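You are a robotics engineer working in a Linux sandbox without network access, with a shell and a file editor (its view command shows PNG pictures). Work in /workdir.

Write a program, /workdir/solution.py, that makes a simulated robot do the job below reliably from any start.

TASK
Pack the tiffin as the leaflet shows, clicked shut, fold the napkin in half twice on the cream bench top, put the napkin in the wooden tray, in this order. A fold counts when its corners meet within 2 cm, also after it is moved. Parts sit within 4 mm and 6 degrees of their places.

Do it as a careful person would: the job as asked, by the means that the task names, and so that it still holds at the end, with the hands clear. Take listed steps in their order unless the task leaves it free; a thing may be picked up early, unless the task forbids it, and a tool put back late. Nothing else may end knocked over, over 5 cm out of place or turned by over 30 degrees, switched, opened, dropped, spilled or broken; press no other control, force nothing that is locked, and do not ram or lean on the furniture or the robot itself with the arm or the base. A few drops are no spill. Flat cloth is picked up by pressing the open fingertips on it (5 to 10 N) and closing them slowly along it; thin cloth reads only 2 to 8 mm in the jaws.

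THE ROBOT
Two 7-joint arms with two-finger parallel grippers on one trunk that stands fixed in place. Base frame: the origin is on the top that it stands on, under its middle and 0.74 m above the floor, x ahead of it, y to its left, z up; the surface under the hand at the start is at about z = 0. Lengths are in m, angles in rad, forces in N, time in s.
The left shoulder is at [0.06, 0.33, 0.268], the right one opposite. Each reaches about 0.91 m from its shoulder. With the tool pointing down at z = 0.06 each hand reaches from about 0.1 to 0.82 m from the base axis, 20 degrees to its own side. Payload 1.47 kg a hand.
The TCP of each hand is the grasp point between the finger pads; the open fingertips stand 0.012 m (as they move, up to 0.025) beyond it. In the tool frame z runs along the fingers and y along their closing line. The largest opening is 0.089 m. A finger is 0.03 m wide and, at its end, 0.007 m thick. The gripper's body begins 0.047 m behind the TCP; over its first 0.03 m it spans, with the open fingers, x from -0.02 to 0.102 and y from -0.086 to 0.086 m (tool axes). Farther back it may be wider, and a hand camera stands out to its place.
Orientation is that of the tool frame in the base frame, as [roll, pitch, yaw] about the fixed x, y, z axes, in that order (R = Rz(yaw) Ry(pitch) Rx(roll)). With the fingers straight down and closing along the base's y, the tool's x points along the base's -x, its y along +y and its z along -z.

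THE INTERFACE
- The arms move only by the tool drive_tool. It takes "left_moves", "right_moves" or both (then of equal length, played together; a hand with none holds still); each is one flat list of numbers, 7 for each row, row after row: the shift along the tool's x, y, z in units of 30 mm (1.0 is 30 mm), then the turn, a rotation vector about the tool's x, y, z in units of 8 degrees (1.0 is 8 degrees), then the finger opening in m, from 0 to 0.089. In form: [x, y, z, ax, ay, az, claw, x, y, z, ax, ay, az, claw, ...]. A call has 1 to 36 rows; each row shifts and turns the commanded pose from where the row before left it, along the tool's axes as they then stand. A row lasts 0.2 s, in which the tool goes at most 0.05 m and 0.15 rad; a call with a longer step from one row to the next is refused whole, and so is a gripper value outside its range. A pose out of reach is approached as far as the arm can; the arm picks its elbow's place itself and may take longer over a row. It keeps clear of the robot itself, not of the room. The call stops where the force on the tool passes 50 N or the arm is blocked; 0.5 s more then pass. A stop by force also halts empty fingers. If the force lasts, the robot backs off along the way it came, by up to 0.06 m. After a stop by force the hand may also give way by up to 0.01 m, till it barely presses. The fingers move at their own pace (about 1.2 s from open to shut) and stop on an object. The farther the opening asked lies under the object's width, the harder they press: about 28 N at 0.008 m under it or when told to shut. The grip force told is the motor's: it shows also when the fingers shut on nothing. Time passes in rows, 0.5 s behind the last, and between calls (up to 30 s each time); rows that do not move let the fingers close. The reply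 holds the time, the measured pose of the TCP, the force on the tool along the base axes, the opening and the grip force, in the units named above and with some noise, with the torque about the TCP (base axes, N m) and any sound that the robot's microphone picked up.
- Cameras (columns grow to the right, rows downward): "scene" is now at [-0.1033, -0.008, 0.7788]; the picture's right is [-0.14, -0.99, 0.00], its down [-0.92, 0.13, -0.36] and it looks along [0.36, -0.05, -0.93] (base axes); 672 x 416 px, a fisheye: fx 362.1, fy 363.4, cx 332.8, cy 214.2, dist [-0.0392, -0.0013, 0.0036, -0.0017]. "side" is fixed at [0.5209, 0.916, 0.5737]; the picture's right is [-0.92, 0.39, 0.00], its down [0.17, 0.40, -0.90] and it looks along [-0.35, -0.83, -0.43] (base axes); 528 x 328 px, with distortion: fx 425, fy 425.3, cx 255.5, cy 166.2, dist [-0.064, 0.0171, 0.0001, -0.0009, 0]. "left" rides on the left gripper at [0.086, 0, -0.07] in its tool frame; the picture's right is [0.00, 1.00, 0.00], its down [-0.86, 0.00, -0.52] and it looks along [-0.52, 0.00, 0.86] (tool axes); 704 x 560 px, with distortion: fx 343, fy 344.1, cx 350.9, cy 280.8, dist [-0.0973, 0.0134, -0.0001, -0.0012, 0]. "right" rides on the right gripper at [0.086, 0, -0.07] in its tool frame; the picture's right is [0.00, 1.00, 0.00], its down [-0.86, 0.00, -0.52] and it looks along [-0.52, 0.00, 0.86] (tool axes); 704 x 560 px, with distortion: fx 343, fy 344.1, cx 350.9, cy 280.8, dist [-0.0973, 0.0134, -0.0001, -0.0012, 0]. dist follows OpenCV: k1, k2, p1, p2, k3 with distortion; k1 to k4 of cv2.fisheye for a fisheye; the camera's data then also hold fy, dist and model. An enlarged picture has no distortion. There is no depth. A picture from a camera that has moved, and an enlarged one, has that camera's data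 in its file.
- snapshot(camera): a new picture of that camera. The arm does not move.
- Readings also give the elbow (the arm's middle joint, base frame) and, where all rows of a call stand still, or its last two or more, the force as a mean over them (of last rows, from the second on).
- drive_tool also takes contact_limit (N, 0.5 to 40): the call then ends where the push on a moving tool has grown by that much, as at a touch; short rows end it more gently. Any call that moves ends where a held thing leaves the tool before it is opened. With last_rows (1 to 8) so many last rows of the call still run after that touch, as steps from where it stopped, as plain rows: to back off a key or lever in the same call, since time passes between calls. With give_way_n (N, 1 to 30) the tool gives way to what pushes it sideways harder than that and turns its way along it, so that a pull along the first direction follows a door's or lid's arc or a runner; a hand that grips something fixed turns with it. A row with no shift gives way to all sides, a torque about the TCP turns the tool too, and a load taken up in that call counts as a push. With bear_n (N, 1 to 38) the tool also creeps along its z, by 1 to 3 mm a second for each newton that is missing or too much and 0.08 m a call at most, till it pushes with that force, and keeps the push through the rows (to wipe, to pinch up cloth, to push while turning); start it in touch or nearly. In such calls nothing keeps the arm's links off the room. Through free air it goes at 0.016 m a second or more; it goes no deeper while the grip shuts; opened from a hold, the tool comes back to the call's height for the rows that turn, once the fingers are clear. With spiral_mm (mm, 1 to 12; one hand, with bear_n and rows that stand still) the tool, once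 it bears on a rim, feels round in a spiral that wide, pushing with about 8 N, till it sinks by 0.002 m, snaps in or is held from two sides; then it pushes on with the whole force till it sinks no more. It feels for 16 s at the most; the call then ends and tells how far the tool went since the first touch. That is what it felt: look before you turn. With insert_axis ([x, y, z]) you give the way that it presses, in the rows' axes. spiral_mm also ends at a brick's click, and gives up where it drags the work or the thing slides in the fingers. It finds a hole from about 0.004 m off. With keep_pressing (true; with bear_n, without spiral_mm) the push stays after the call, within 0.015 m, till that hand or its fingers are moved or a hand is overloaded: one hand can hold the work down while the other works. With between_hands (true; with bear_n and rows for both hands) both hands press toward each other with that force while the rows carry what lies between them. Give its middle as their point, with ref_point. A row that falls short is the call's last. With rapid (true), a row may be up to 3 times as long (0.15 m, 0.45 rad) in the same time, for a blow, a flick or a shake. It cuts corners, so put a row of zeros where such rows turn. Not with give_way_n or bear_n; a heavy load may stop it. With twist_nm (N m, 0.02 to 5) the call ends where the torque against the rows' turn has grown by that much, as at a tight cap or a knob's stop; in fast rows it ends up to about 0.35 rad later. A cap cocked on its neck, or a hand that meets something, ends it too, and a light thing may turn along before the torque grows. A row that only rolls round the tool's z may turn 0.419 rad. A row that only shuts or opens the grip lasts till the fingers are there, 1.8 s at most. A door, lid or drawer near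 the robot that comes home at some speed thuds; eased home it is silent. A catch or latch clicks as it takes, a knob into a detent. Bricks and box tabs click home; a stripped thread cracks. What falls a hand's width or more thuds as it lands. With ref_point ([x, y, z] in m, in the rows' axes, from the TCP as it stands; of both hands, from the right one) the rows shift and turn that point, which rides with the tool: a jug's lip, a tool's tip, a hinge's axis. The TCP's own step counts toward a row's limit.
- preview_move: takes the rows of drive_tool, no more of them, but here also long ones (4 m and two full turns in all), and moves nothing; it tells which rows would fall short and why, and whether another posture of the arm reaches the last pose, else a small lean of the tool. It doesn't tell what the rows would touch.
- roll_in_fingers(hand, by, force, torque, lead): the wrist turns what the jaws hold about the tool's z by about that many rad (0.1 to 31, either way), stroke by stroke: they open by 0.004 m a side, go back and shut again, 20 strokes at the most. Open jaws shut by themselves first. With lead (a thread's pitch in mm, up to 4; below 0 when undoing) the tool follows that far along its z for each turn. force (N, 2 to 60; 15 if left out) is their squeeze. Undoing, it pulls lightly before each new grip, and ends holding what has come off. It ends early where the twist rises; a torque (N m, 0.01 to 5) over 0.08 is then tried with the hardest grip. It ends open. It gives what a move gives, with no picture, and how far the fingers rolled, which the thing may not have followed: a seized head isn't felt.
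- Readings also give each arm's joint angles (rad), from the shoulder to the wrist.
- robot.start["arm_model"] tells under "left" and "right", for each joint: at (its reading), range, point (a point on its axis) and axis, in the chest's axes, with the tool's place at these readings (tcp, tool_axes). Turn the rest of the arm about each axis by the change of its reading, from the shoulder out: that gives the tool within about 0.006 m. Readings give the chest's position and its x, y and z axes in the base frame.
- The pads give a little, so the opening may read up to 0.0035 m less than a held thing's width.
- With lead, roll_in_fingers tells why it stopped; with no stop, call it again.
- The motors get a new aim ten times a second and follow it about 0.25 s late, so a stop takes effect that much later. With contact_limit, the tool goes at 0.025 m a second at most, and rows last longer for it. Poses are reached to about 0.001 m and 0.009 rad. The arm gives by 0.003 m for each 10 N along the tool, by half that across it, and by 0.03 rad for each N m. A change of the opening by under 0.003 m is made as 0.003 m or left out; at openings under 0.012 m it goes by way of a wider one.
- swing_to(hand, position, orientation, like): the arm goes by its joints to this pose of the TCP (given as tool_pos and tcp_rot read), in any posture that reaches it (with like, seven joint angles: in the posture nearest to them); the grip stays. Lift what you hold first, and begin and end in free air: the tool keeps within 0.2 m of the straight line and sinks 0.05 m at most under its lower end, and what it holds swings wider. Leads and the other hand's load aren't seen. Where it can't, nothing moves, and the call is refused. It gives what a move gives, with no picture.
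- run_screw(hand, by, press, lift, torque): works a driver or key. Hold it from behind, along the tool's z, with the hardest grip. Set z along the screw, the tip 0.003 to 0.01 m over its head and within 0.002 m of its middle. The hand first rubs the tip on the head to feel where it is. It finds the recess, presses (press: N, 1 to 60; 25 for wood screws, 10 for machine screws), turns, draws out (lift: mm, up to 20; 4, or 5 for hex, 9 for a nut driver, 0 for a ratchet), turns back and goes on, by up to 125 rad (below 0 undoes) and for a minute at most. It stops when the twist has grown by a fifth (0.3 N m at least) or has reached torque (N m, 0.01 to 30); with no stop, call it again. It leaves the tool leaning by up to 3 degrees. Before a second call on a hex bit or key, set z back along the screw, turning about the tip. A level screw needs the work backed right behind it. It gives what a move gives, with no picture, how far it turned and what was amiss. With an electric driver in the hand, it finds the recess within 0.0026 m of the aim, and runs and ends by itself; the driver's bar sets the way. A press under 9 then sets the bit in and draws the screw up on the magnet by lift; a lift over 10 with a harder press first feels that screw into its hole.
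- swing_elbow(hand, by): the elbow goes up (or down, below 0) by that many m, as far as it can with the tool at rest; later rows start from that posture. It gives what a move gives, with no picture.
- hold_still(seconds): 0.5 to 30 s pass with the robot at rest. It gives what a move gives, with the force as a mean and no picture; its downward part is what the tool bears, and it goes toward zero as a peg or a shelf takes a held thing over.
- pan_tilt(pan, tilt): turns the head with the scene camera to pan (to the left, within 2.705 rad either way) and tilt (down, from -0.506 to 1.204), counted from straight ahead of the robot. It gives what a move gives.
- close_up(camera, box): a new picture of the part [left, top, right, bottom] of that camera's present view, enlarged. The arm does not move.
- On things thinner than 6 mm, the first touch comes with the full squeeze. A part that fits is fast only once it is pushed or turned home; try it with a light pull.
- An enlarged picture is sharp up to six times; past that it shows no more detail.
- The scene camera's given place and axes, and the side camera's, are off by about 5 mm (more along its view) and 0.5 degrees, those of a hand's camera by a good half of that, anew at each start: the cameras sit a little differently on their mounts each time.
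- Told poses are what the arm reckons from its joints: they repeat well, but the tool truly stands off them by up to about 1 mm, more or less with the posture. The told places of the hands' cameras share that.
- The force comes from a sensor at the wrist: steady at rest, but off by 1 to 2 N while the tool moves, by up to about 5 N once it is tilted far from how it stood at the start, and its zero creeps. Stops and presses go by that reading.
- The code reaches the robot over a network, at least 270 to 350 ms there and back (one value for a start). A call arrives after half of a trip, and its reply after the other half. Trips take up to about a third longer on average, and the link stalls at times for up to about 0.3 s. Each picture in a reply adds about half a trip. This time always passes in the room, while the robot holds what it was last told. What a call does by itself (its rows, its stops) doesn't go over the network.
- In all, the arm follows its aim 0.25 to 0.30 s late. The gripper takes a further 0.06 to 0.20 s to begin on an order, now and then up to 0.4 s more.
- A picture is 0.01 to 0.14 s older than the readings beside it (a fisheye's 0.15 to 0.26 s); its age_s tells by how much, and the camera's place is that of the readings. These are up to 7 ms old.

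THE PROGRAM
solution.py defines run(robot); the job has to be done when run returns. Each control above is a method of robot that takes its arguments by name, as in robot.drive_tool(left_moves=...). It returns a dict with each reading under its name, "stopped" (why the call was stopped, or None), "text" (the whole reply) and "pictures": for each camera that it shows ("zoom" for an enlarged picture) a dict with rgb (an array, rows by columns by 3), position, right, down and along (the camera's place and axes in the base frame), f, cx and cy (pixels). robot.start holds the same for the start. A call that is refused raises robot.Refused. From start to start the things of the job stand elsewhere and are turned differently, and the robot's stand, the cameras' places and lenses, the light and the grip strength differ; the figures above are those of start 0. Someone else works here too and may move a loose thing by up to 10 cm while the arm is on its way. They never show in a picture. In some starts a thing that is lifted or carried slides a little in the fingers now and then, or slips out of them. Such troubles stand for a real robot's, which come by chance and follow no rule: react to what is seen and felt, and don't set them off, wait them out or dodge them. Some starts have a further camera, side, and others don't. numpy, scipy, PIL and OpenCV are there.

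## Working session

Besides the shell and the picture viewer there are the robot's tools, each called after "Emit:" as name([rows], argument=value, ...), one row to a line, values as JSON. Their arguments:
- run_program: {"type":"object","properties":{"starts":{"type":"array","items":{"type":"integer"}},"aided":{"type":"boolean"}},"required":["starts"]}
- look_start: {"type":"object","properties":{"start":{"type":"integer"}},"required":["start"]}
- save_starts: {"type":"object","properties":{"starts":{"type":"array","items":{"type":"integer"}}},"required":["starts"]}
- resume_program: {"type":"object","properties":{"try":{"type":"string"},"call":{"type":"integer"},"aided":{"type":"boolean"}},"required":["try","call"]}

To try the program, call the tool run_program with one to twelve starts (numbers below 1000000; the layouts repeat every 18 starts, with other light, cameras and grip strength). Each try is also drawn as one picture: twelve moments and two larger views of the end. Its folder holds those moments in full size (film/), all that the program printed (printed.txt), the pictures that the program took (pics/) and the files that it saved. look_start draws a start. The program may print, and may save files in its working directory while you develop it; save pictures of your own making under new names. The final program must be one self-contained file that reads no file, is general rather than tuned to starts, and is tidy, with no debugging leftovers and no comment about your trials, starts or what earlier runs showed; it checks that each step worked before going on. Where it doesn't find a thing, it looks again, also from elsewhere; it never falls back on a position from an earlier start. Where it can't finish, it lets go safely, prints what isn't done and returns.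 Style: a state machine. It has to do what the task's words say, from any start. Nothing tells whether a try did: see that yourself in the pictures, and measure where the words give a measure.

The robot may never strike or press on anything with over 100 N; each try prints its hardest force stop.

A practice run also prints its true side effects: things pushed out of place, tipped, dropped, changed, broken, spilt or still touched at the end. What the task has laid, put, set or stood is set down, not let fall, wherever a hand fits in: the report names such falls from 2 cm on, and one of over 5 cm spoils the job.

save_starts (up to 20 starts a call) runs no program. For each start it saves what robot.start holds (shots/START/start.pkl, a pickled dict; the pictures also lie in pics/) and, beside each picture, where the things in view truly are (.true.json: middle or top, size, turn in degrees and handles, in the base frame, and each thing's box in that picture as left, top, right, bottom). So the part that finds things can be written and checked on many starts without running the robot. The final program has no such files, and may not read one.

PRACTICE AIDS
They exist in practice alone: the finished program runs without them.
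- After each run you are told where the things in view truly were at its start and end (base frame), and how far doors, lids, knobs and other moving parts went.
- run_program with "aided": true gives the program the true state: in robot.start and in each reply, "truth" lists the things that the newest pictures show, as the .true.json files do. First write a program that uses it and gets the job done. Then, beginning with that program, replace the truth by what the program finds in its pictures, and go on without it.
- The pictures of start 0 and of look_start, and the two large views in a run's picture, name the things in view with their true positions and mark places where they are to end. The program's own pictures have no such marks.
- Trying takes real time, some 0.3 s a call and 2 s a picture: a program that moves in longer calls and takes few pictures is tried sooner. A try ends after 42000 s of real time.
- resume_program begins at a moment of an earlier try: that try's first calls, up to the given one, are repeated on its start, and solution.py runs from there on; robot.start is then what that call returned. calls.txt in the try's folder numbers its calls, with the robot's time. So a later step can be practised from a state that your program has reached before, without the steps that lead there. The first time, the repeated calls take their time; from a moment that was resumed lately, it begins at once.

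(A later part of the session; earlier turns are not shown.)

```bash
cd /workdir; cat src/10_base.py src/45_gingham.py src/35_eyes.py
```

```text
"""Packs the tiffin, folds the napkin twice and puts it in the tray.

Every thing is found in the robot's own pictures by fitting a model of its
outline. Arm moves are planned against a model of the robot and of what was
seen. The job is a state machine; each state checks its result before the
next one starts. Lengths are in m, angles in rad, poses are 4 x 4 matrices.
"""
from contextlib import suppress
from dataclasses import dataclass
from functools import partial
from itertools import islice, product

import cv2
import numpy as np
from scipy.spatial.transform import Rotation

DEG = np.pi / 180
X, Y, Z = np.eye(3)


class Setback(Exception):
    """A step did not work out and may be tried again."""


class FellShort(Setback):
    """An arm did not get to where it was sent."""


class Slipped(Setback):
    """The held thing is no longer in the fingers."""


# ---------------------------------------------------------------- geometry
# These functions take single values or whole arrays of them.

def norm(vectors):
    return np.sqrt(np.einsum('...i,...i', vectors, vectors))


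def unit(vectors):
    return vectors / (norm(vectors)[..., None] + 1e-12)


def vector(x, y, z=0.0):
    return np.stack(np.broadcast_arrays(x, y, z), -1).astype(float)


def towards(yaw):
    return vector(np.cos(yaw), np.sin(yaw))


def heading(direction):
    return np.arctan2(direction[..., 1], direction[..., 0])


def wrap(angle):
    return (angle + np.pi) % (2 * np.pi) - np.pi


def shift(offset):
    offset = np.asarray(offset, float)
    frame = np.tile(np.eye(4), offset.shape[:-1] + (1, 1))
    frame[..., :offset.shape[-1], 3] = offset
    return frame


def turn(axis, angle):
    cross = np.zeros(np.shape(axis)[:-1] + (4, 4))
    cross[..., [2, 0, 1], [1, 2, 0]], cross[..., [1, 2, 0], [2, 0, 1]] = axis, -axis
    angle = np.asarray(angle)[..., None, None]
    return np.eye(4) + np.sin(angle) * cross + (1 - np.cos(angle)) * (cross @ cross)


def spin(rotation_vector):
    return turn(unit(rotation_vector), norm(rotation_vector))


def spin_of(frame):
    return Rotation.from_matrix(frame[..., :3, :3].reshape(-1, 3, 3)).as_rotvec().reshape(frame.shape[:-2] + (3,))


def pose(position, axes):
    frame = shift(position)
    frame[:3, :3] = axes
    return frame


def upright(position, yaw):
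    return shift(position) @ turn(Z, yaw)


def place_of(frame):
    return frame[..., :3, 3].copy()


def yaw_of(frame):
    return heading(frame[..., :3, 0])


def turn_of(frame):
    return shift(-place_of(frame)) @ frame


def inverse(frame):
    return turn_of(frame).swapaxes(-1, -2) @ shift(-place_of(frame))


def apply(frame, points):
    points = np.asarray(points, float) @ frame[..., :3, :3].swapaxes(-1, -2)
    return points + (place_of(frame)[..., None, :] if points.ndim == frame.ndim else place_of(frame))


def raised(frame, height):
    return shift(vector(0, 0, height)) @ frame


def apart(first, second):
    return norm(place_of(first) - place_of(second))


def blend(first, last, share):
    step = inverse(first) @ last
    return first @ shift(share * place_of(step)) @ spin(share * spin_of(step))


def pointing(yaw, pitch=0.0):
    """Fingers down, camera on the yaw side; with pitch the fingers lean to that side."""
    return turn(Z, yaw) @ turn(X, np.pi) @ turn(Y, pitch)


def finger_length(width):
    """How far the fingertips stand beyond the TCP at this opening."""
    return 0.0255 - 2.6 * (width - 0.018) ** 2


def by_tips(frame, width):
    """The tool pose that has the middle of its fingertips in this frame."""
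    return frame @ shift(vector(0, 0, -finger_length(width)))


# ------------------------------------------------------- seeing the napkin

SIDE = 0.30
PERIOD, STRIPE = 0.0311, 0.0105
FIRST_STRIPE = {'red': 0.0, 'white': 0.0202}
HEMS = list(product(FIRST_STRIPE, repeat=2))
MIDWAY = (0.115, 0.001), (0.001, 0.115)    # squares halfway along the edges that run off a hem's two corners


def disc(size):
    return cv2.getStructuringElement(cv2.MORPH_ELLIPSE, (size, size))


def stripes_in(image, white):
    """1 on narrow bands that are redder than what lies around them, else 0, whatever the shade."""
    red, green, blue = np.moveaxis(np.log(cv2.GaussianBlur(image, (0, 0), 0.7) / white + 0.08), -1, 0)
    redness = np.maximum(red - green - np.maximum(green - blue, 0), -0.05).astype(np.float32)
    ground = cv2.morphologyEx(cv2.GaussianBlur(redness, (0, 0), 1.5), cv2.MORPH_OPEN, disc(19))
    return np.clip((redness - cv2.blur(np.minimum(ground, 0.06), (9, 9)) - 0.045) / 0.06, 0, 1)


def on_stripe(distance, hem):
    return abs((distance - FIRST_STRIPE[hem] + PERIOD / 2) % PERIOD - PERIOD / 2) < STRIPE / 2


def corner_pattern(x, y, hems, size=0.062, margin=0.034, outside=0.25):
    """The napkin's corner, lying in the quarter of positive x and y: stripes 1, white and bench below 0."""
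    near = (x < size) & (y < size) & (x > -margin) & (y > -margin)
    cloth = np.where(on_stripe(x, hems[0]) | on_stripe(y, hems[1]), 1.0, -1.0)
    return near * np.where((x > 0) & (y > 0), cloth, -outside)


@dataclass
class Corner:
    """A corner of the napkin: its hems run along the pose's x and y; hems tells the colour of each."""
    pose: np.ndarray
    hems: tuple
    score: float

    def precedes(self, other):
        """Whether the other one can be the next corner along this one's y."""
        return self.hems[0] == other.hems[1] and self.hems[1] != other.hems[0]


class Gingham:
    """The napkin's stripes as seen from above."""

    def __init__(self, view, centre, reach, height=0.002):
        self.grid = level_grid(centre - reach, centre + reach, height, 0.0015)
        image, seen = view.flattened(self.grid)
        self.values, self.seen = (stripes_in(image, view.white) * seen).astype(np.float32), seen.astype(np.float32)

    def at(self, points, image=None):
        image = self.values if image is None else image
        return sample(image, (points[..., :2] - self.grid[0, 0, :2]) / 0.0015)

    def mask(self):
        stripes = cv2.morphologyEx((self.values > 0.5).astype(np.uint8), cv2.MORPH_OPEN, np.ones((2, 2)))
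        filled = cv2.morphologyEx(stripes, cv2.MORPH_CLOSE, disc(21))
        _, labels, stats, _ = cv2.connectedComponentsWithStats(filled)
        return labels == 1 + stats[1:, cv2.CC_STAT_AREA].argmax() if len(stats) > 1 else filled > 0

    def cloth(self):
        """The points that the napkin covers."""
        return self.grid[self.mask()]

    def rim(self, depth):
        """Points all round the napkin, so far inside its outline."""
        inner = cv2.distanceTransform(self.mask().astype(np.uint8), cv2.DIST_L2, 5) * 0.0015 > depth
        pixels = np.vstack(cv2.findContours(inner.astype(np.uint8), cv2.RETR_EXTERNAL, cv2.CHAIN_APPROX_NONE)[0])
        return self.grid[pixels[::6, 0, 1], pixels[::6, 0, 0]] * [1, 1, 0]

    def box(self, frame):
        """The smallest rectangle around the napkin, turned about like this frame: its pose and its size."""
        cloth = self.cloth()
        if len(cloth) < 3000:
            raise Setback('the napkin is not to be seen')
        frames = frame @ turn(Z, np.arange(-30, 30.1, 0.5) * DEG)
        ends = np.quantile(apply(inverse(frames), cloth[::3])[..., :2], (0.002, 0.998), axis=1)
        best = (ends[1] - ends[0]).prod(1).argmin()
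        middle = apply(frames[best], vector(*ends[:, best].mean(0)))
        return upright((*middle[:2], cloth[0, 2]), yaw_of(frames[best])), ends[1, best] - ends[0, best]

    def slide(self, frame, own, weights, reach, swing):
        """The pose near this one at which the weighted points gather the most, and that sum."""
        shifts = level_grid((-reach, -reach), (reach * 1.01, reach * 1.01), 0, reach / 3).reshape(-1, 1, 3)
        frames = frame @ turn(Z, np.linspace(-swing, swing, 7))
        scores = self.at(apply(frames, own)[:, None] + shifts) @ weights
        turned, shifted = np.unravel_index(scores.argmax(), scores.shape)
        return shift(shifts[shifted, 0]) @ frames[turned], scores.max()

    def settle(self, frame, hems):
        """The corner that fits best near this pose. Its score is 1 for a flat corner on a bare top."""
        own = level_grid((-0.034, -0.034), (0.062, 0.062), 0, 0.0013).reshape(-1, 3)
        weights, seen = corner_pattern(own[:, 0], own[:, 1], hems), self.at(apply(frame, own), self.seen) > 0.5
        parts = [seen & part for part in (weights == 1, weights == -1, (own[:, :2] < -0.003).any(1))]
        weights = sum(factor * part / max(part.sum(), 600) for factor, part in zip((1, -1, -2), parts))
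        frame, score = self.slide(frame, own, weights, 0.003, 4 * DEG)
        return Corner(frame, hems, score)

    def face(self, frame, hems, origin=(0.001, 0.001), reach=0.014):
        """The top layer's corner near this pose, by a square of its stripes alone; scored by the least flat patch."""
        own = level_grid(origin, np.add(origin, 0.055), 0, 0.0013).reshape(-1, 3)
        signs = corner_pattern(own[:, 0], own[:, 1], hems, size=1)
        own = own - own.mean(0)
        frame = frame @ shift(np.add(origin, 0.0275))
        for reach, swing in ((reach, 12 * DEG), (0.004, 3 * DEG), (0.0015, 1 * DEG)):
            frame = self.slide(frame, own, signs - signs.mean(), reach, swing)[0]
        values, patches = self.at(apply(frame, own)), (own[:, :2] > 0) @ [1, 2]
        score = min(values[(patches == i) & (signs > 0)].mean() - values[(patches == i) & (signs < 0)].mean()
                    for i in range(4))
        return Corner(frame @ shift(-np.add(origin, 0.0275)), hems, score)

    def overhang(self, corner):
        """How far the lower layers stand out beyond the two hems of this corner."""
        x, y, _ = local(corner.pose, self.cloth())
        return np.array([-np.quantile(np.r_[one[abs(other - 0.02) < 0.03], 0.05], 0.005)
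                         for one, other in ((x, y), (y, x))])

    def corners(self):
        """The corners that lie flat and free, the clearest first."""
        found = [self.settle(frame, hems) for hems in HEMS
                 for _, frame in find_pattern(self.values, self.grid, partial(corner_pattern, hems=hems), 0.088,
                                              np.arange(0, 360, 6) * DEG, count=5)]
        kept = []
        for corner in sorted(found, key=lambda corner: -corner.score):
            if corner.score > 0.65 and all(apart(corner.pose, other.pose) > 0.05 for other in kept):
                kept.append(corner)
        return kept

def bench_colour(view):
    """The colour of the brighter, nearly colourless half of the picture."""
    colours = view.rgb[::4, ::4].reshape(-1, 3).astype(float)
    colours = colours[colours.min(1) > 0.6 * colours.max(1)]
    return np.median(colours[colours.sum(1) >= np.median(colours.sum(1))], axis=0)


class Eyes:
    """Takes pictures, and knows how each camera sits on its mount and tints what it sees."""

    def __init__(self, mover):
        self.mover = mover
        self.mounts = {name: np.zeros(6) for name in ('left', 'right', 'scene')}
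        self.whites = {}
        self.plain = {name: self.view(name, mover.robot.start['pictures'][name]) for name in ('left', 'right')}

    def carrier(self, camera):
        return {'left': self.mover.left.pose, 'right': self.mover.right.pose, 'scene': np.eye(4)}[camera]

    def view(self, camera, picture):
        arms = self.mover.left, self.mover.right
        cover = [MAST[:3]] + [arm.body()[:-len(arm.load) or None] for arm in arms]
        load = np.vstack([moved_balls(arm.pose, arm.load) for arm in arms])
        view = View(picture, self.carrier(camera), self.mounts[camera], np.vstack(cover), load)
        view.white = self.whites.setdefault(camera, bench_colour(view))
        return view

    def look(self, camera):
        self.plain[camera] = self.view(camera, self.mover.call('snapshot', camera=camera)['pictures'][camera])
        return self.plain[camera]

    def close_up(self, camera, point, radius):
        """An enlarged picture of the ball around this point."""
        plain = self.plain[camera]
        point = apply(plain.carrier @ inverse(self.carrier(camera)), point)
        size = np.array(plain.rgb.shape[1::-1])
        half = np.clip(radius * plain.scale(point), 45, size.min() / 2 - 1)
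        middle = np.clip(plain.project(point), half, size - half)
        box = [int(value) for value in (*(middle - half), *(middle + half))]
        return self.view(camera, self.mover.call('close_up', camera=camera, box=box)['pictures']['zoom'])

    def aim(self, arm, point, distance=0.3, lean=10 * DEG, yaw=None):
        """Brings the hand's camera over the point, and the other arm out of the way."""
        self.mover.rest(self.mover.other(arm))
        yaw = yaw_of(arm.pose) if yaw is None else yaw
        farther, aside = choices((0, 0.06, 0.12), np.arange(-180, 180, 20) * DEG)
        goals = viewing(point, yaw + aside, distance + farther, lean)
        gaps, postures = self.mover.plan(arm, [goals], arm.opening)
        ranked = np.argsort(0.01 * abs(aside) + 0.2 * farther - np.minimum(gaps, 0.02))
        for best in ranked[gaps[ranked] > 0][:12:3]:
            with suppress(Setback):
                return self.mover.travel(arm, goals[best], postures[best])
        raise Setback('the camera cannot get there')

    def look_at(self, arm, point, radius, *manner, **more):
        self.aim(arm, point, *manner, **more)
        return self.close_up(arm.name, point, radius)
```

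```bash
cd /workdir; cat src/30_move.py
```

```text
# ------------------------------------------------------------------ moving

OPEN = 0.089
CAMERA = np.array([0.086, 0.0, -0.07])
CAMERA_PITCH = 31 * DEG
GIVE = np.array([0.00015, 0.00015, 0.0003])    # of the arm, for each newton
SPRAWL = 0.00012    # how far each newton of a downward push drives the tool away from the shoulder
POSTURES = (0, 0), (1, 0), (-1, 0), (0, 1), (0, -1)
REST = {name: shift((0.42, y, 0.56)) @ pointing(0, 30 * DEG) for name, y in (('left', 0.44), ('right', -0.335))}

# Bodies are filled with balls: rows of x, y, z and radius.
NOBODY = np.array([[0, 0, 9.0, 0]])
MAST = np.array([[0, 0, 0.03, 0.055], [0, 0, 0.08, 0.04], [0.055, 0, 0.085, 0.03]]
                + [[-0.22 * (z - 0.08), 0, z, 0.025] for z in np.arange(0.12, 0.7, 0.04)])
PALM = np.array([[0, y, -0.071, 0.024] for y in (-0.03, 0, 0.03)]
                + [[0, y, -0.1, 0.03] for y in (-0.023, 0.023)]
                + [[0, y, -0.132, 0.036] for y in (-0.015, 0.015)]
                + [[0.088, 0, -0.073, 0.021], [0.058, 0, -0.1, 0.013], [-0.045, 0, -0.1, 0.018],
                   [-0.045, 0, -0.125, 0.018], [0, 0, -0.17, 0.043], [0, 0, -0.21, 0.046], [0, 0, -0.255, 0.05]])
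KNUCKLES = np.array([[0, y, -0.06, 0.016] for y in (-0.072, 0.072)])


def hand_balls(width):
    tip, half = finger_length(width), width / 2
    finger = [[x, half + 0.0035, tip - 0.0035, 0.0035] for x in (-0.006, 0.006)]
    finger += [[x, half + 0.005, tip - back, 0.005] for x in (-0.01, 0, 0.01) for back in (0.014, 0.024)]
    finger += [[x, half + 0.007, tip - 0.038, 0.008] for x in (-0.008, 0.008)]
    finger += [[0, half + 0.012, tip - 0.058, 0.015], [0, 0.8 * half + 0.03, tip - 0.07, 0.014],
               [0, 0.6 * half + 0.046, tip - 0.082, 0.014]]
    return np.vstack([finger, np.array(finger) * [1, -1, 1, 1], PALM])


def balls_at(centres, radii):
    return np.concatenate([centres, np.broadcast_to(radii, centres.shape[:-1])[..., None]], -1)


def moved_balls(frame, balls):
    return balls_at(apply(frame, balls[:, :3]), balls[:, 3])


def joined(*bodies):
    return np.concatenate(bodies, -2)


def ball_gap(first, second):
    a, b = first[..., :3], second[..., :3]
    squares = norm(a)[..., None] ** 2 + norm(b)[..., None, :] ** 2 - 2 * a @ b.swapaxes(-1, -2)
    return (np.sqrt(abs(squares)) - first[..., 3:] - second[..., None, :, 3]).min((-1, -2))


def in_pieces(ways, step, angle):
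    """Ways, which are lists of poses, cut alike into short, straight pieces."""
    ways = [np.broadcast_arrays(*way) for way in ways]
    fine = [[way[0]] for way in ways]
    for goals in list(zip(*ways))[1:]:
        starts = [way[-1] for way in fine]
        count = max(max(apart(a, b).max() / step, norm(spin_of(inverse(a) @ b)).max() / angle)
                    for a, b in zip(starts, goals))
        for way, start, goal in zip(fine, starts, goals):
            way += [blend(start, goal, share) for share in np.linspace(0, 1, int(count) + 2)[1:]]
    return fine


def choices(*values):
    """Every combination of the values, as one flat array for each of them."""
    return [some.ravel() for some in np.meshgrid(*values, indexing='ij')]


def best_of(gaps, merits, complaint):
    """The number of the choice with the most merit among those that have clearance."""
    if not (gaps > 0).any():
        raise Setback(complaint)
    return np.where(gaps > 0, merits, -np.inf).argmax()


def outside(aside, above):
    """The distance from a body's side and top taken together, below 0 inside it."""
    return np.hypot(np.maximum(aside, 0), np.maximum(above, 0)) + np.minimum(np.maximum(aside, above), 0)


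def local(frame, points):
    return np.moveaxis(apply(inverse(frame), points), -1, 0)


def as_moves(rows):
    """Each arm's rows of (pose, opening) in the robot's own form."""
    moves = {}
    for arm, some in rows.items():
        goals = np.array([arm.aim] + [goal for goal, _ in some])
        steps = inverse(goals[:-1]) @ goals[1:]
        moves[arm.name + '_moves'] = np.c_[place_of(steps) / 0.03, spin_of(steps) / (8 * DEG),
                                           [opening for _, opening in some]]
    return moves


def tube(top, outer, inner=-1, height=9):
    """An upright tube by the middle of its top, its radii and its height."""
    return *top, outer, inner, top[2] - height


class Room:
    """What the arms must keep clear of: the bench, upright tubes, the tray, the leaflet and the walls."""

    def __init__(self):
        self.tubes = {'stands': [tube((0, 0, 0.012), 0.056), tube((0.06, 0.33, 0.012), 0.065),
                                 tube((0.06, -0.33, 0.012), 0.065)]}
        self.leaflet = self.tray = self.board = None
        self.front, self.right = 0.62, -0.44

    def gaps(self, points, ignore=()):
        gaps = [self.front - points[..., 0], points[..., 1] - self.right]
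        for x, y, top, outer, inner, foot in sum((self.tubes[name] for name in self.tubes if name not in ignore), []):
            away, z = np.hypot(points[..., 0] - x, points[..., 1] - y), points[..., 2]
            gaps.append(outside(np.maximum(away - outer, inner - away), np.maximum(z - top, foot - z)))
        if self.tray is not None and 'tray' not in ignore:
            x, y, z = local(self.tray, points)
            beyond = outside(abs(x) - TRAY_HALF, abs(y) - TRAY_HALF)
            gaps.append(outside(np.maximum(beyond, -beyond - TRAY_WALL), z - TRAY_TOP))
        if self.leaflet is not None:
            x, y, z = local(self.leaflet, points)
            before = z * np.sin(LEAFLET_LEAN) - x * np.cos(LEAFLET_LEAN)
            gaps.append(np.max([before, abs(y) - LEAFLET_HALF, z - LEAFLET_TOP], axis=0))
        return np.min(gaps, axis=0)

    def gap(self, balls, ignore=()):
        over_bench = np.where(balls[..., 3] < 0.012, 1.0, balls[..., 2] - BOARD_TOP)
        return (np.minimum(self.gaps(balls[..., :3], ignore), over_bench) - balls[..., 3]).min(-1)

    def off_board(self, balls):
        """Whether all these balls keep out of the board."""
        x, y, z = local(self.board, balls[..., :3])
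        beside = outside(abs(x) - BOARD_HALF[0], abs(y) - BOARD_HALF[1]) > balls[..., 3] + 0.002
        return (beside | (z > BOARD_TOP + balls[..., 3] - 0.001)).all(-1)

    def on_ground(self, point):
        """The point set down on the board or on the bench."""
        on_board = self.board is not None and (abs(local(self.board, point)[:2]) < BOARD_HALF).all()
        return vector(point[0], point[1], BOARD_TOP * on_board)

    def free_top(self, points, ignore=()):
        """How far points on the bench lie from everything that stands on it."""
        gaps = [self.gaps(points * [1, 1, 0], ignore)]
        for name, frame, half in (('tray', self.tray, (TRAY_HALF, TRAY_HALF)), ('board', self.board, BOARD_HALF)):
            if frame is not None and name not in ignore:
                x, y, _ = local(frame, points)
                gaps.append(outside(abs(x) - half[0], abs(y) - half[1]))
        return np.min(gaps, axis=0)


class Arm:
    """One arm: its kinematics, its newest readings and the pose that it was last told."""

    def __init__(self, name, start):
        model, chest = start['arm_model'][name], np.array(start['chest position'])
        self.name = name
        self.at, self.limits = np.array(model['at']), np.array(model['range']) + [0.1, -0.1]
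        self.pivots, self.axes = np.array(model['point']) + chest, unit(np.array(model['axis']))
        self.tool = pose(model['tcp'] + chest, Rotation.from_matrix(np.array(model['tool_axes']).T).as_matrix())
        self.shoulder, self.sense = self.pivots[0], np.sign(self.axes[0, 2])
        self.read(start)
        self.aim, self.opening = self.pose, min(self.width, OPEN)
        self.load = np.zeros((0, 4))

    def read(self, reply):
        value = {key[len(self.name) + 1:]: reply[key] for key in reply if key.startswith(self.name + '_')}
        self.pose = pose(value['tool_pos'], Rotation.from_euler('xyz', value['tcp_rot']).as_matrix())
        self.joints, self.force = np.array(value['joint angles']), np.array(value['force'])
        self.width, self.torque = value['grip_width'], np.array(value['torque'])

    def chain(self, joints):
        """The tool pose, and a point and the direction of each joint's axis."""
        turns = turn(self.axes, joints - self.at)
        turns[..., :3, 3] = self.pivots - np.einsum('...ij,...j', turns[..., :3, :3], self.pivots)
        for i in range(1, 7):
            turns[..., i, :, :] = turns[..., i - 1, :, :] @ turns[..., i, :, :]
        pivots, axes = (np.einsum('...ij,...j', turns[..., :3, :3], some) for some in (self.pivots, self.axes))
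        return turns[..., 6, :, :] @ self.tool, pivots + place_of(turns), axes

    def solve(self, goals, seeds):
        """Joint angles near the seeds for a row of goals, and which of them reach their goal."""
        joints, missed, busy = seeds.copy(), np.ones(len(seeds)), np.arange(len(seeds))
        for _ in range(30):
            tool, pivots, axes = self.chain(joints[busy])
            error = np.c_[place_of(goals[busy]) - place_of(tool), 0.3 * spin_of(goals[busy] @ inverse(tool))]
            effects = np.concatenate([np.cross(axes, place_of(tool)[:, None] - pivots), 0.3 * axes], -1)
            weights = np.linalg.solve(effects.swapaxes(1, 2) @ effects + 1e-4 * np.eye(6), error[..., None])
            step = (effects @ weights)[..., 0]
            size, missed[busy] = abs(step).max(1), norm(error)
            joints[busy] = np.clip(joints[busy] + step / np.maximum(1, 2 * size[:, None]), *self.limits.T)
            busy = busy[size > 0.004]
            if not len(busy):
                break
        return joints, missed < 0.002

    def seeds(self, goals, swing=0, twist=0):
        """Rough joint angles for a row of goals, with the elbow swung aside or the wrist twisted over."""
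        wrists = apply(goals, -0.2 * Z) - self.shoulder
        near = (norm(wrists[:, :2]) < 0.27)[:, None]
        if twist:
            seeds = np.where(near, [0, 0, 0, 2.6, 2.6 * twist, -0.5, 0], [0, 0.3, 0, 2.0, 2.8 * twist, -1.1, 0])
        else:
            seeds = np.where(near, [0, -0.5, 0.9 * swing, 2.6, 0, 1.1, 0], [0, 0, 0.6 * swing, 2.0, 0, 1.1, 0])
        seeds[:, 0] = self.sense * heading(wrists) - seeds[:, 2]
        seeds[:, 6] = np.clip(self.sense * yaw_of(inverse(self.chain(seeds)[0]) @ goals), -2.8, 2.8)
        return seeds

    def balls(self, joints, width):
        """Balls for the column, the upper arm, the forearm, the open knuckles, and the hand with its load."""
        tool, pivots, axes = self.chain(joints)
        (shoulder, bend, elbow, wrist), axes = np.moveaxis(pivots, -2, 0)[1:5], np.moveaxis(axes, -2, 0)
        forward, inward = axes[4] * np.sign((axes[4] * (wrist - elbow)).sum(-1, keepdims=True)), self.sense * axes[1]
        column = [shoulder * [1, 1, 0] + z * Z for z in (0.03, 0.08, 0.13, 0.18, 0.23)]
        column += [shoulder + side * inward for side in (-0.04, 0, 0.05, 0.095)]
        upper = [shoulder + share * (bend - shoulder) + side * inward
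                 for share, side in ((0.2, 0.095), (0.4, 0.07), (0.5, 0), (0.7, 0), (0.9, 0))]
        upper += [elbow + side * axes[3] for side in (-0.035, 0.035)]
        fore = [wrist - back * forward for back in (0.14, 0.2, 0.26)]
        fore += [wrist - back * forward + side * axes[5] for back in (0, 0.07) for side in (-0.035, 0.035)]
        return (balls_at(np.stack(column, -2), 0.051), balls_at(np.stack(upper, -2), [0.052] * 5 + [0.06] * 2),
                balls_at(np.stack(fore, -2), 0.05), moved_balls(tool, KNUCKLES),
                moved_balls(tool, np.vstack([hand_balls(width), self.load])))

    def body(self, joints=None, width=None):
        return joined(*(self.balls(self.joints, self.width) if joints is None else self.balls(joints, width)))


class Mover:
    """Plans and makes the moves of both arms."""

    def __init__(self, robot):
        self.robot = robot
        self.arms = self.left, self.right = Arm('left', robot.start), Arm('right', robot.start)
        self.room = Room()
        self.resting = {arm: self.plan(arm, [REST[arm.name]], OPEN, partner=NOBODY)[1][0] for arm in self.arms}
        self.room.right = min(self.room.right, self.right.body()[:, 1].min() - 0.08)
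        self.heard = ''

    def call(self, control, **arguments):
        try:
            reply = getattr(self.robot, control)(**arguments)
        except self.robot.Refused as refusal:
            raise Setback(f'{control} was refused: {refusal}') from None
        for arm in self.arms:
            if arm.name + '_tool_pos' in reply:
                arm.read(reply)
        self.heard += ' '.join(line for line in reply['text'].splitlines() if line.startswith('heard'))
        return reply

    def other(self, arm):
        return self.right if arm is self.left else self.left

    def gap(self, arm, joints, width, ignore, partner):
        """The least clearance of the arm in these postures; its hand may come closer than its links."""
        column, upper, fore, knuckles, hand = arm.balls(joints, width)
        links, wide = joined(upper, fore), joined(knuckles, hand)
        return np.min([self.room.gap(hand, ignore), self.room.gap(links) - 0.01,
                       ball_gap(wide, joined(column, upper)) - 0.02, ball_gap(wide, MAST) - 0.012,
                       ball_gap(links, MAST) - 0.015, ball_gap(fore, column) + 0.01,
                       ball_gap(joined(column, links, wide), partner) - 0.02], axis=0)

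    def trace(self, arm, way, width, ignore=(), partner=None, posture=None):
        """Follows a way whose poses are rows of choices. Gives each choice's clearance and joint angles."""
        way = np.array([goals if goals.ndim == 3 else goals[None] for goals in way])
        partner = self.other(arm).body() if partner is None else partner
        partner = np.broadcast_to(partner, way.shape[:2] + partner.shape[-2:])
        best, traces = np.full(way.shape[1], -1.0), np.zeros(way.shape[:2] + (7,))
        cramped = (norm(apply(way, -0.2 * Z)[..., :2] - arm.shoulder[:2]) < 0.25).any(0)
        for swing, twist in POSTURES[:5 if posture is None else 1]:
            gaps, joints = np.where((best < 0.015) & (cramped | (not twist)), 1.0, -1.0), np.zeros_like(traces)
            joints[-1] = arm.seeds(way[0], swing, twist) if posture is None else posture
            for i, goals in enumerate(way):
                live = gaps > np.maximum(best, 0)
                if not live.any():
                    break
                joints[i, live], reached = arm.solve(goals[live], joints[i - 1, live])
                found = np.where(reached, self.gap(arm, joints[i, live], width, ignore, partner[i, live]), -1)
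                gaps[live] = np.minimum(gaps[live], found)
            better = gaps > np.where(best > 0, best + 0.003 + 0.005 * abs(twist), 0)
            best[better], traces[:, better] = gaps[better], joints[:, better]
        return best, traces

    def plan(self, arm, way, width, ignore=(), partner=None, posture=None):
        """For each choice of way: its clearance, below 0 where there is none, and the posture to begin in."""
        gaps, traces = self.trace(arm, in_pieces([way], 0.08, 0.5)[0], width, ignore, partner, posture)
        return gaps, traces[0]

    def plan_both(self, ways, width, ignore=()):
        """The same for both arms moving side by side."""
        left_way, right_way = map(np.array, in_pieces(ways, 0.1, 0.6))
        gaps, left = self.trace(self.left, left_way, width, ignore, NOBODY)
        live, right = gaps > 0, np.zeros_like(left)
        both, right[:, live] = self.trace(self.right, right_way[:, live], width, ignore,
                                          self.left.body(left[:, live], width))
        gaps[live] = np.minimum(gaps[live], both)
        return gaps, np.stack([left[0], right[0]], 1)

    def choose(self, ways, width, merits, ignore=(), clearance=0.0):
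        """The arm that can go all these ways while the other rests, its best choice and the posture to begin in."""
        plans = [[self.plan(arm, way, width, ignore, other.body(self.resting[other], OPEN)) for way in ways]
                 for arm, other in zip(self.arms, self.arms[::-1])]
        gaps = np.array([np.min([gaps for gaps, _ in some], axis=0) for some in plans]) - clearance
        if not (gaps > 0).any():
            return None
        strain = np.array([sum(abs(postures[:, 4]) for _, postures in some) for some in plans])
        merits = merits + np.minimum(gaps, 0.015) - 0.003 * strain + [[0.05], [0]]
        which, best = divmod(np.where(gaps > 0, merits, -np.inf).argmax(), gaps.shape[1])
        return self.arms[which], best, plans[which][0][1][best]

    def rows(self, rows, **options):
        """Plays rows of (pose, opening) for one arm or both. Tells whether a touch ended them."""
        moves = as_moves(rows)
        stopped = None
        for first in range(0, len(next(iter(moves.values()))), 36):
            part = {key: some[first:first + 36].ravel().tolist() for key, some in moves.items()}
            stopped = self.call('drive_tool', **part, **options)['stopped']
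            for arm, some in rows.items():
                arm.aim, arm.opening = some[:first + 36][-1]
            if stopped:
                break
        missed = any(apart(arm.pose, arm.aim) > 0.014 + 0.0005 * norm(arm.force) for arm in rows)
        for arm in rows:
            if stopped or 'bear_n' in options or apart(arm.pose, arm.aim) > 0.003 + 0.001 * norm(arm.force):
                arm.aim = shift(-0.0003 * arm.force) @ arm.pose
        return self.judge(stopped, missed and 'bear_n' not in options, options)

    @staticmethod
    def judge(stopped, missed, options=()):
        if stopped and 'left the tool' in stopped:
            raise Slipped('it slipped out of the fingers')
        if stopped and ('spiral_mm' in options or 'contact_limit' in options and 'force' in stopped):
            return True
        if stopped or missed:
            raise FellShort(f'a move fell short ({stopped or "out of reach"})')
        return False

    def drive(self, ways, step=0.035, **options):
        """Moves one arm or both in straight lines through their goals, side by side."""
        fine = in_pieces([[arm.aim, *way] for arm, way in ways.items()], step, 0.12)
        return self.rows({arm: [(goal, arm.opening) for goal in way[1:]] for arm, way in zip(ways, fine)}, **options)

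    def go(self, arm, *goals, **options):
        return self.drive({arm: goals}, **options)

    def lift(self, arm, height, **options):
        return self.go(arm, raised(arm.aim, height), **options)

    def feel(self, arm, goal, force=4, step=0.002):
        """Creeps to the goal. Tells whether the hand touched something on the way."""
        return self.go(arm, goal, step=step, contact_limit=force)

    def push(self, arm):
        """Pushes straight down, ever harder till something clicks, and eases off. Tells whether it clicked."""
        self.heard, start = '', arm.pose
        inward = unit((arm.shoulder - place_of(start)) * [1, 1, 0])
        for wanted in (6, 13, 20, 27, 33, 38, 42, 44, 44):
            more = wanted - arm.force[2]
            step = (arm.force * GIVE + place_of(start) - place_of(arm.pose)) * [1, 1, 0] + more * (SPRAWL * inward - GIVE * Z)
            self.rows({arm: [(shift(step) @ arm.aim, arm.opening)] * 2})
            self.note('push', wanted, np.round(arm.force, 1), np.round(1000 * (place_of(arm.pose) - place_of(start)), 1), self.heard)
            if self.heard or arm.pose[2, 3] < start[2, 3] - 0.012:
                break
        with suppress(Slipped):
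            self.rows({arm: [(blend(arm.aim, start, share), arm.opening) for share in (0.3, 0.6, 1, 1)]})
        return bool(self.heard)

    def line_up(self, arm, goal):
        """Takes out what the tool still stands aside of the goal."""
        for _ in range(3):
            aside = (place_of(goal) - place_of(arm.pose))[:2]
            if norm(aside) > 0.0006:
                self.rows({arm: [(shift(0.8 * aside) @ arm.aim, arm.opening)] * 3})

    def grip(self, arm, opening):
        if opening != arm.opening:
            self.rows({arm: [(arm.aim, opening)] * 2})

    def swing(self, arm, goal, joints, splits=2):
        """Moves by the joints, in halves if the whole is refused. Tells whether the robot agreed to it."""
        angles = Rotation.from_matrix(goal[:3, :3]).as_euler('xyz')
        try:
            reply = self.call('swing_to', hand=arm.name, position=goal[:3, 3].tolist(),
                              orientation=angles.tolist(), like=joints.tolist())
        except Setback:
            half = (arm.joints + joints) / 2
            return splits > 0 and all(self.swing(arm, *stop, splits - 1)
                                      for stop in ((arm.chain(half)[0], half), (goal, joints)))
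        missed = apart(arm.pose, goal) > 0.01
        arm.aim = arm.pose if missed or reply['stopped'] else goal
        self.judge(reply['stopped'], missed)
        return True

    def swing_stops(self, arm, first, last, margin, ignore):
        """The postures that split a swing into pieces that keep near their lines; None if it isn't clear."""
        count = int(abs(last - first).max() / 0.07) + 3
        way = np.linspace(first, last, count)
        gaps, ramp = self.gap(arm, way, arm.opening, ignore, self.other(arm).body()), 0.002 * np.arange(count) - 0.004
        ends = np.minimum(gaps[[0, -1]], 0)
        if (gaps < np.minimum(np.minimum(ends[0] + ramp, ends[1] + ramp[::-1]), margin))[1:-1].any():
            return None
        tools = place_of(arm.chain(way)[0])
        bulge = norm(np.cross(tools - tools[0], unit(tools[-1] - tools[0]))).max()
        sag = min(tools[0, 2], tools[-1, 2]) - tools[:, 2].min()
        return list(np.linspace(first, last, int(max(bulge / 0.12, sag / 0.03)) + 2)[1:])

    def routes(self, arm, goal, joints, ignore, ceiling):
        """Clear ways to the goal, the plainest first: how far to rise, the postures to swing to, how far to sink."""
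        heights, partner = np.array([0, 0.05, 0.1, 0.16, 0.24]), self.other(arm).body()
        ends = []
        for frame, posture in ((arm.pose, arm.joints), (goal, joints)):
            postures, reached = arm.solve(raised(frame, heights), np.tile(posture, (5, 1)))
            clear = reached & (self.gap(arm, postures, arm.opening, ignore, partner) > -0.005)
            clear = (clear & (frame[2, 3] + heights < ceiling)) | (heights == 0)
            ends.append(list(zip(heights, postures[np.logical_and.accumulate(clear)])))
        pairs = sorted(product(*ends), key=lambda pair: pair[0][0] + pair[1][0])
        detours = np.random.default_rng(0).normal(size=(40, 7)) * np.linspace(0.15, 0.7, 40)[:, None]
        for margin, asides in ((0.02, [None]), (0.01, [None]), (0.01, detours), (0.002, [None])):
            for aside, ((rise, first), (drop, last)) in product(asides, pairs[::1 if len(asides) == 1 else 4]):
                vias = [] if aside is None else [np.clip((first + last) / 2 + aside, *arm.limits.T)]
                legs = [self.swing_stops(arm, a, b, margin, ignore) for a, b in zip([first] + vias, vias + [last])]
                if None not in legs:
                    yield rise, sum(legs, []), drop

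    def travel(self, arm, goal, joints=None, ignore=()):
        """Swings to the goal through free air, by another way where one is refused."""
        if joints is None:
            (gap,), (joints,) = self.plan(arm, [goal], arm.opening, ignore)
            if gap <= 0:
                raise Setback('a pose is out of reach')
        ceiling = max(arm.pose[2, 3], goal[2, 3]) + 0.25
        for tried in range(6):
            route = next(islice(self.routes(arm, goal, joints, ignore, ceiling), tried * tried, None), None)
            if route is None:
                break
            rise, postures, drop = route
            goals = [arm.chain(posture)[0] for posture in postures[:-1]] + [raised(goal, drop)]
            with suppress(FellShort):
                if rise:
                    self.lift(arm, rise)
                if all(self.swing(arm, *stop) for stop in zip(goals, postures)):
                    return self.go(arm, goal) if drop else None
        if self.plan(arm, [arm.aim, goal], arm.opening, ignore, posture=arm.joints)[0][0] <= 0:
            raise Setback('there is no clear way for the arm')
        return self.go(arm, goal)

    def rest(self, arm):
        if apart(arm.pose, REST[arm.name]) > 0.01:
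            self.travel(arm, REST[arm.name], self.resting[arm])


def viewing(point, yaw, distance, lean):
    """The tool pose whose camera stands on the yaw side of the point and looks at it, leaning so far."""
    eye = upright(point, yaw) @ shift(vector(distance * np.sin(lean), 0, distance * np.cos(lean)))
    return eye @ pointing(0, CAMERA_PITCH - lean - 13 * DEG) @ shift(-CAMERA)
```

```bash
cd /workdir; cat src/50_scout.py; cat dev/x_common.py
```

```text
# ------------------------------------------------- keeping track of things

class Scout:
    """Finds the things, remembers where they are and tells the room about them."""

    def __init__(self, mover, eyes):
        self.mover, self.eyes, self.room = mover, eyes, mover.room
        self.carrier = None
        self.places, self.seated = {}, {}

    def record(self, part, frame):
        self.places[part.name], self.room.tubes[part.name] = frame, part.tubes(frame)

    def forget(self, part):
        self.places.pop(part.name, None)
        self.room.tubes.pop(part.name, None)

    def record_carrier(self, frame):
        own = [(0.008 * Z, 0.058), (SALT_RING + 0.012 * Z, 0.023), (SLOT + SLOT_TOP * Z, 0.012)]
        own += [(post + POST_TOP * Z, POST_RADIUS) for post in POSTS]
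        self.carrier, self.room.tubes['carrier'] = frame, [tube(apply(frame, top), radius) for top, radius in own]
        for name, seat in self.seated.items():
            self.room.tubes['carrier'] += NAMED[name].tubes(frame @ seat)

    def stack(self):
        return max((part.seat[2] + part.height for part in PARTS[:3] if part.name in self.seated), default=0.0)

    def outline(self, eye):
        """The carrier's outline as it is packed by now."""
        shown = [NAMED[name] for name in ('salt lid', 'handle') if name in self.seated]
        return np.vstack([carrier_shape(eye, self.stack(), HANDLE not in shown)]
                         + [part.shape(eye - part.seat) + [*part.seat, 0, 0, 0, 0] for part in shown])

    def survey(self, attempt):
        """Finds the board, the tray, the leaflet and the carrier; each attempt looks from elsewhere."""
        mover, room, aside = self.mover, self.room, 0.06 * attempt * (-1) ** attempt
        if not attempt:
            mover.drive({arm: [raised(arm.aim, 0.1)] for arm in mover.arms})
        mover.rest(mover.right)
        mover.travel(mover.left, shift(abs(aside) * (Z * 0.3 - X)) @ REST['left'])
        mover.call('pan_tilt', pan=2 * aside, tilt=1.1)
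        views = [self.eyes.look(camera) for camera in ('scene', 'left', 'right')]
        found = {'board': find_slab(views, board_shape, 'board', BOARD_HALF, BOARD_TOP),
                 'tray': find_slab(views, tray_shape, 'wood', (TRAY_HALF, TRAY_HALF), TRAY_TOP),
                 'leaflet': find_leaflet(views)}
        self.note('survey', [round(float(merit), 2) for _, merit in found.values()])
        for name, (sighting, merit) in found.items():
            if merit < 0.2:
                raise Setback(f'the {name} is not to be seen')
            fit(views[1:], [sighting], 0.005)
            setattr(room, name, sighting.pose)
        room.front = apply(room.leaflet, LEAFLET_LENGTH * np.sin(LEAFLET_LEAN) * X)[0] + 0.02
        room.right = min(-0.44, room.tray[1, 3] - 0.18)
        self.seek_carrier(views, (0.1, room.tray[1, 3]), (room.leaflet[0, 3], room.board[1, 3]))

    def refit(self, name, shape, views):
        """Sets the place of the board, the tray or the leaflet right. Tells whether the pictures show it."""
        sighting, merit = best_fit(views, [Sighting(shape, getattr(self.room, name))], 0.018, step=0.002)
        self.note('refit', name, mm(place_of(sighting.pose - getattr(self.room, name))), round(float(merit), 2))
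        if merit > 0.4:
            setattr(self.room, name, sighting.pose)
        return merit > 0.4

    def seek_carrier(self, views, low, high):
        sighting, merit = find_carrier(views, self.room, self.outline, self.stack(), low, high)
        self.note('carrier', round(float(merit), 2))
        if merit < (0.2 if len(views) > 1 else 0.3):
            raise Setback('the carrier is not to be seen')
        self.record_carrier(sighting.pose)

    def find_tray(self, arm):
        """Measures the tray anew, and looks for it all around if it has been moved."""
        view = self.eyes.look_at(arm, place_of(self.room.tray), 0.25, 0.4)
        if not self.refit('tray', tray_shape, [view]):
            sighting, merit = find_slab([view], tray_shape, 'wood', (TRAY_HALF, TRAY_HALF), TRAY_TOP)
            if merit < 0.2:
                raise Setback('the tray is not to be seen')
            self.room.tray = sighting.pose

    def covered(self, cloth):
        """Whether cloth lies on the carrier."""
        return sum((norm(cloth[:, :2] - (x, y)) < radius).sum() for x, y, _, radius, *_ in self.room.tubes['carrier']) > 40

    def sight_carrier(self):
        return Sighting(self.outline, self.carrier, STANDING)

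    def find_carrier_again(self, arm):
        """Looks for the carrier far around its last place, and then closely."""
        middle = place_of(self.carrier)
        for reach, distance in ((0.17, 0.4), (0.03, 0.3)):
            view = self.eyes.look_at(arm, middle + 0.04 * Z, reach + 0.09, distance, yaw=yaw_of(arm.pose) + 0.7)
            self.seek_carrier([view], middle - reach - 0.07, middle + reach + 0.07)
            middle = place_of(self.carrier)

    def calibrate(self, arm, yaws):
        """Learns how the hand's camera sits on its mount, from pictures of the carrier from several sides."""
        views = [self.eyes.look_at(arm, place_of(self.carrier) + 0.05 * Z, 0.11, distance, lean * DEG, yaw * DEG)
                 for yaw, distance, lean in zip(yaws, (0.26, 0.33, 0.26), (25, 8, 25))]
        alone = [best_fit([view], [self.sight_carrier()], 0.016)[0] for view in views]
        effects = np.vstack([np.c_[np.eye(2), -view.carrier[:2, :2]] for view in views])
        rough = np.linalg.lstsq(effects, np.ravel([one.pose[:2, 3] for one in alone]), rcond=0.05)[0]
        sighting, mount = alone[1], self.eyes.mounts[arm.name] + [*rough[2:], 0, 0, 0, 0]
        sighting.pose[:2, 3] = rough[:2]
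        for reach in (0.004, 0.0025):
            mount = fit(views, [sighting], reach, mount)
        self.note('mount', mm(rough[2:]), mm(mount), [round(float(sighting.score([view])), 2) for view in views])
        if min(sighting.score([view]) for view in views) < 0.4:
            raise Setback('the pictures of the carrier do not agree')
        self.eyes.mounts[arm.name] = mount
        self.record_carrier(sighting.pose)

    def match(self, part, views, frames, reach, spread=None, coloured=0.15):
        """The part's pose near one of these, if the pictures show it there."""
        def colours(guess):
            return colour_share(views, guess.pose, part.patches)

        guesses = [Sighting(part.shape, frame, spread or part.spread) for frame in frames]
        sighting, merit = best_fit(views, guesses, reach, colours, max(0.001, reach / 8))
        self.last = sighting and (round(float(merit - colours(sighting)), 2), round(float(colours(sighting)), 2))
        if sighting and colours(sighting) > coloured and merit - colours(sighting) > 0.42:
            return sighting.pose
        return None

    def search(self, parts, first=None, turned=0.0):
        """Looks for these loose parts from ever more places, around the given point first."""
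        arm, views = self.mover.left, []
        board, carrier = place_of(self.room.board), place_of(self.carrier)
        first = board - 0.05 * X if first is None else first
        stations = [(first, -70), (first, 20), (first, 90), (carrier, 60),
                    (carrier, -60), (board * [0.5, 1, 1], 0), (carrier * [0.5, 1, 1], 0), (board + 0.12 * Y, -120)]
        for i, (point, yaw) in enumerate(stations):
            self.eyes.aim(arm, point, 0.4, 18 * DEG, yaw * DEG + turned)
            views.append(self.eyes.look(arm.name))
            if i == 2:
                self.refit('board', board_shape, views)
            low, high = np.maximum(point - 0.33, BENCH[0]), np.minimum(point + 0.33, BENCH[1])
            for part in parts if i >= 2 else ():
                if part.name not in self.places:
                    frames = [frame for frame in part.guesses(views[-3:], self.room, low, high)
                              if self.room.free_top(place_of(frame), ['board', 'tray']) > 0.004]
                    frame = self.match(part, views[-3:], frames, 0.01, coloured=0.55)
                    self.note('find', part, frame, self.last)
                    if frame is not None:
                        self.record(part, frame)
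            if all(part.name in self.places for part in parts):
                return
        raise Setback(f'the {next(part.name for part in parts if part.name not in self.places)} is not to be seen')

    def find_spoon(self):
        """Looks for the spoon in the holder, which stands in one of two corners of the board."""
        for aside, side in product((130, 60, 200), (0, np.pi)):
            holder = self.room.board @ turn(Z, side) @ shift(HOLDER)
            frames = [holder @ turn(Z, yaw) for yaw in (0, np.pi)]
            self.room.tubes['spoon'] = SPOON.tubes(holder)
            view = self.eyes.look_at(self.mover.left, apply(holder, 0.06 * Z), 0.07, 0.25, 35 * DEG,
                                     yaw_of(holder) + aside * DEG)
            frame = self.match(SPOON, [view], frames, 0.014)
            self.note('find', SPOON, frame, self.last)
            if frame is not None:
                return self.record(SPOON, frame)
        raise Setback('the spoon is not to be seen')

    def picture_of(self, arm, part, frame):
        balls = moved_balls(frame, part.balls)
        middle = balls[:, :3].mean(0)
        return self.eyes.close_up(arm.name, middle, (norm(balls[:, :3] - middle) + balls[:, 3]).max() + 0.02)

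    def confirm(self, arm, part):
        """Makes sure that the part still stands where it was seen, and measures it anew."""
        old = self.places[part.name]
        frame = self.match(part, [self.picture_of(arm, part, old)], [old], 0.008)
        self.note('confirm', part, frame, self.last)
        if frame is None:
            self.forget(part)
            raise Setback(f'the {part.name} is no longer where it was')
        self.record(part, frame)
        return frame

    def check_carrier(self, arm):
        """Measures the carrier anew. Tells whether it still stands about where it did."""
        view = self.eyes.close_up(arm.name, place_of(self.carrier) + 0.06 * Z, 0.115)
        sighting, merit = best_fit([view], [self.sight_carrier()], 0.006)
        self.note('check', sighting.pose, round(float(merit), 2))
        if merit > 0.35:
            self.record_carrier(sighting.pose)
        return merit > 0.35

    def sight_slot(self, arm):
        """Sets the carrier's place right by a close look at the spoon's slot."""
        view = self.eyes.close_up(arm.name, apply(self.carrier, SLOT + SLOT_TOP * Z), 0.025)
        sighting, merit = best_fit([view], [Sighting(slot_shape, self.carrier, STANDING[:5] + (1e-5,))], 0.003, step=0.0005)
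        self.note('check', sighting.pose, round(float(merit), 2), np.round(1000 * place_of(sighting.pose - self.carrier), 1))
        if merit > 0.45:
            self.record_carrier(sighting.pose)

    def pickle_astray(self, arm):
        """The pickle lid's pose, and the step from there to the middle of the red tin and the carrier."""
        self.check_carrier(arm)
        parts = NAMED['red tin'], NAMED['pickle lid']
        homes = [self.carrier @ shift(part.seat) for part in parts]
        view = self.picture_of(arm, parts[0], homes[0])
        red, lid = (self.match(part, [view], [home], 0.008) for part, home in zip(parts, homes))
        self.note('confirm', parts[0], red, self.last); self.note('confirm', parts[1], lid, self.last)
        if red is None or lid is None:
            raise Setback('the pickle pot is not to be seen in the red tin')
        return lid, place_of(0.7 * red + 0.3 * homes[0] - lid) * [1, 1, 0]

    def check_seat(self, arm, part, seat, felt):
        """Tells whether the part is seen in this seat, and was felt to go home. If it is only near, that is noted."""
        self.forget(part)
        if part is SPOON:
            self.eyes.aim(arm, apply(self.carrier, SLOT + 0.06 * Z), 0.27, 35 * DEG, yaw_of(self.carrier))
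        if not self.check_carrier(arm):
            self.find_carrier_again(arm)
        home = self.carrier @ seat
        frame = self.match(part, [self.picture_of(arm, part, home)], [home], 0.008, STANDING if part is HANDLE else part.loose)
        self.note('seat', part, frame, self.last, None if frame is None else mm(place_of(inverse(home) @ frame)))
        if frame is None:
            return False
        astray = apart(frame, self.carrier @ shift(part.seat))
        if not felt or astray > (0.006 if part is HANDLE else 0.004) or frame[2, 2] < np.cos(6 * DEG):
            self.seated.pop(part.base if part.is_lid else None, None)
            self.record_carrier(self.carrier)
            self.record(part, frame)
            return False
        self.seated[part.name] = seat if part is HANDLE else inverse(self.carrier) @ frame
        self.record_carrier(self.carrier)
        return True

import os
np.set_printoptions(precision=3, suppress=True, linewidth=200)
class Spy:
    def __init__(self, m, robot):
        self.t = {t['name']: t for t in robot.start.get('truth', [])}; self.m = m; call = m.call; self.n = 0
        def spy(control, **kw):
            try: r = call(control, **kw)
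            except Setback as why: print('REFUSED', str(why)[:250], *([mm(kw['position']), np.round(kw['like'], 2), 'from', mm(place_of(m.arms[kw['hand'] == 'right'].pose)), np.round(m.arms[kw['hand'] == 'right'].joints, 2)] if 'like' in kw else []), file=open('log.txt', 'a')); raise
            self.n += 1
            for t in r.get('truth', []): self.t[t['name']] = t
            if 'time_s' in r: self.time = r['time_s']
            self.text = r['text']
            return r
        m.call = spy
    def corners(self, cam='scene'):
        self.m.call('snapshot', camera=cam); return np.array(self.t['napkin']['own_corners'])
def spread(c): return norm(c[:, None] - c).max()
def mm(x): return np.round(np.array(x) * 1000).astype(int).tolist()
START = int(os.getcwd().split('start')[-1]) if 'start' in os.getcwd() else 0
def room_from_truth(room, t, packed=True):
    k = t['tiffin carrier']; C = upright([*k['centre'][:2], 0], k['yaw']*DEG) @ shift([-0.011, 0.022, 0])
    f = lambda x, y: tuple(apply(C, [x, y, 0])[:2])
    T = lambda x, y, r, z: tube((*f(x, y), z), r)
    room.tubes['carrier'] = [T(0, 0, 0.058, 0.008), T(0, -0.0785, 0.023, 0.012), T(0.0744, 0, 0.013, 0.037), T(0.0507, 0, 0.007, 0.155), T(-0.0507, 0, 0.007, 0.155)]
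    room.tubes['tiffin'] = [T(0, 0, 0.06, 0.185), T(0, -0.0785, 0.023, 0.045), T(0.0744, 0, 0.015, 0.125)]
    k = t['napkin tray']; room.tray = upright([*k['top'][:2], 0], k['yaw']*DEG)
    k = t.get('yellow chopping board', {'centre': [0.35, 0.475] if t.get('tiffin spoon', {'centre': [1]})['centre'][0] > 0.18 else [0.3, 0.525], 'yaw': -90}); room.board = upright([*k['centre'][:2], 0], (k['yaw']+90)*DEG)
    k = t['leaflet']; room.leaflet = upright([*k['centre'][:2], 0], (k['yaw']+90)*DEG) @ shift([-0.0965, 0, 0])
    room.right = min(-0.44, room.tray[1, 3] - 0.18); room.front = t['cream bench top']['top'][0] + 0.38
    return C
def why(m, arm, goals, width, ignore=(), partner=NOBODY):
    goals = in_pieces([goals], 0.1, 0.6)[0]; out = []
    for swing in (0, 1, -1):
        joints = arm.seeds(goals[0][None], swing)
        for n, g in enumerate(goals):
            joints, ok = arm.solve(g[None], joints)
            if not ok[0]: out.append(f'ik@{n}/{len(goals)} {np.round(joints[0], 1)}'); break
            column, upper, fore, _, hand = arm.balls(joints[0], width); links = np.vstack([upper, fore])
            terms = dict(hand=m.room.gap(hand, ignore), links=m.room.gap(links) - 0.01, self=ball_gap(hand, np.vstack([column, upper, MAST])) - 0.012, mast=ball_gap(links, MAST) - 0.015, fore=ball_gap(fore, column) + 0.01, partner=ball_gap(np.vstack([links, hand]), partner) - 0.016)
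            k = min(terms, key=terms.get)
            if terms[k] < 0: out.append(f'{k}{mm(terms[k])}@{n}/{len(goals)}'); break
        else: return 'ok'
    return ','.join(out)
def setup(robot):
    m = Mover(robot); s = Spy(m, robot); e = Eyes(m); f = Folder(m, e)
    room_from_truth(m.room, s.t)
    def note(*a):
        c = s.corners() if a[0] in ('back', 'over', 'done', 'done2', 'hung', 'done3') else None
        if c is not None:
            c = apply(inverse(f.sheet), c)
            if a[0] in ('hung', 'done3'): c = c - c.mean(0)
        print(*a, *([] if c is None else [str(mm(c)).replace(' ', '')]), *([mm(spread(c))] if a[0] in ('done2', 'done3') else []), end='\n' if a[0] in ('done', 'done2', 'done3') else '; ')
        return c
    f.note = note
    return m, s, e, f
```

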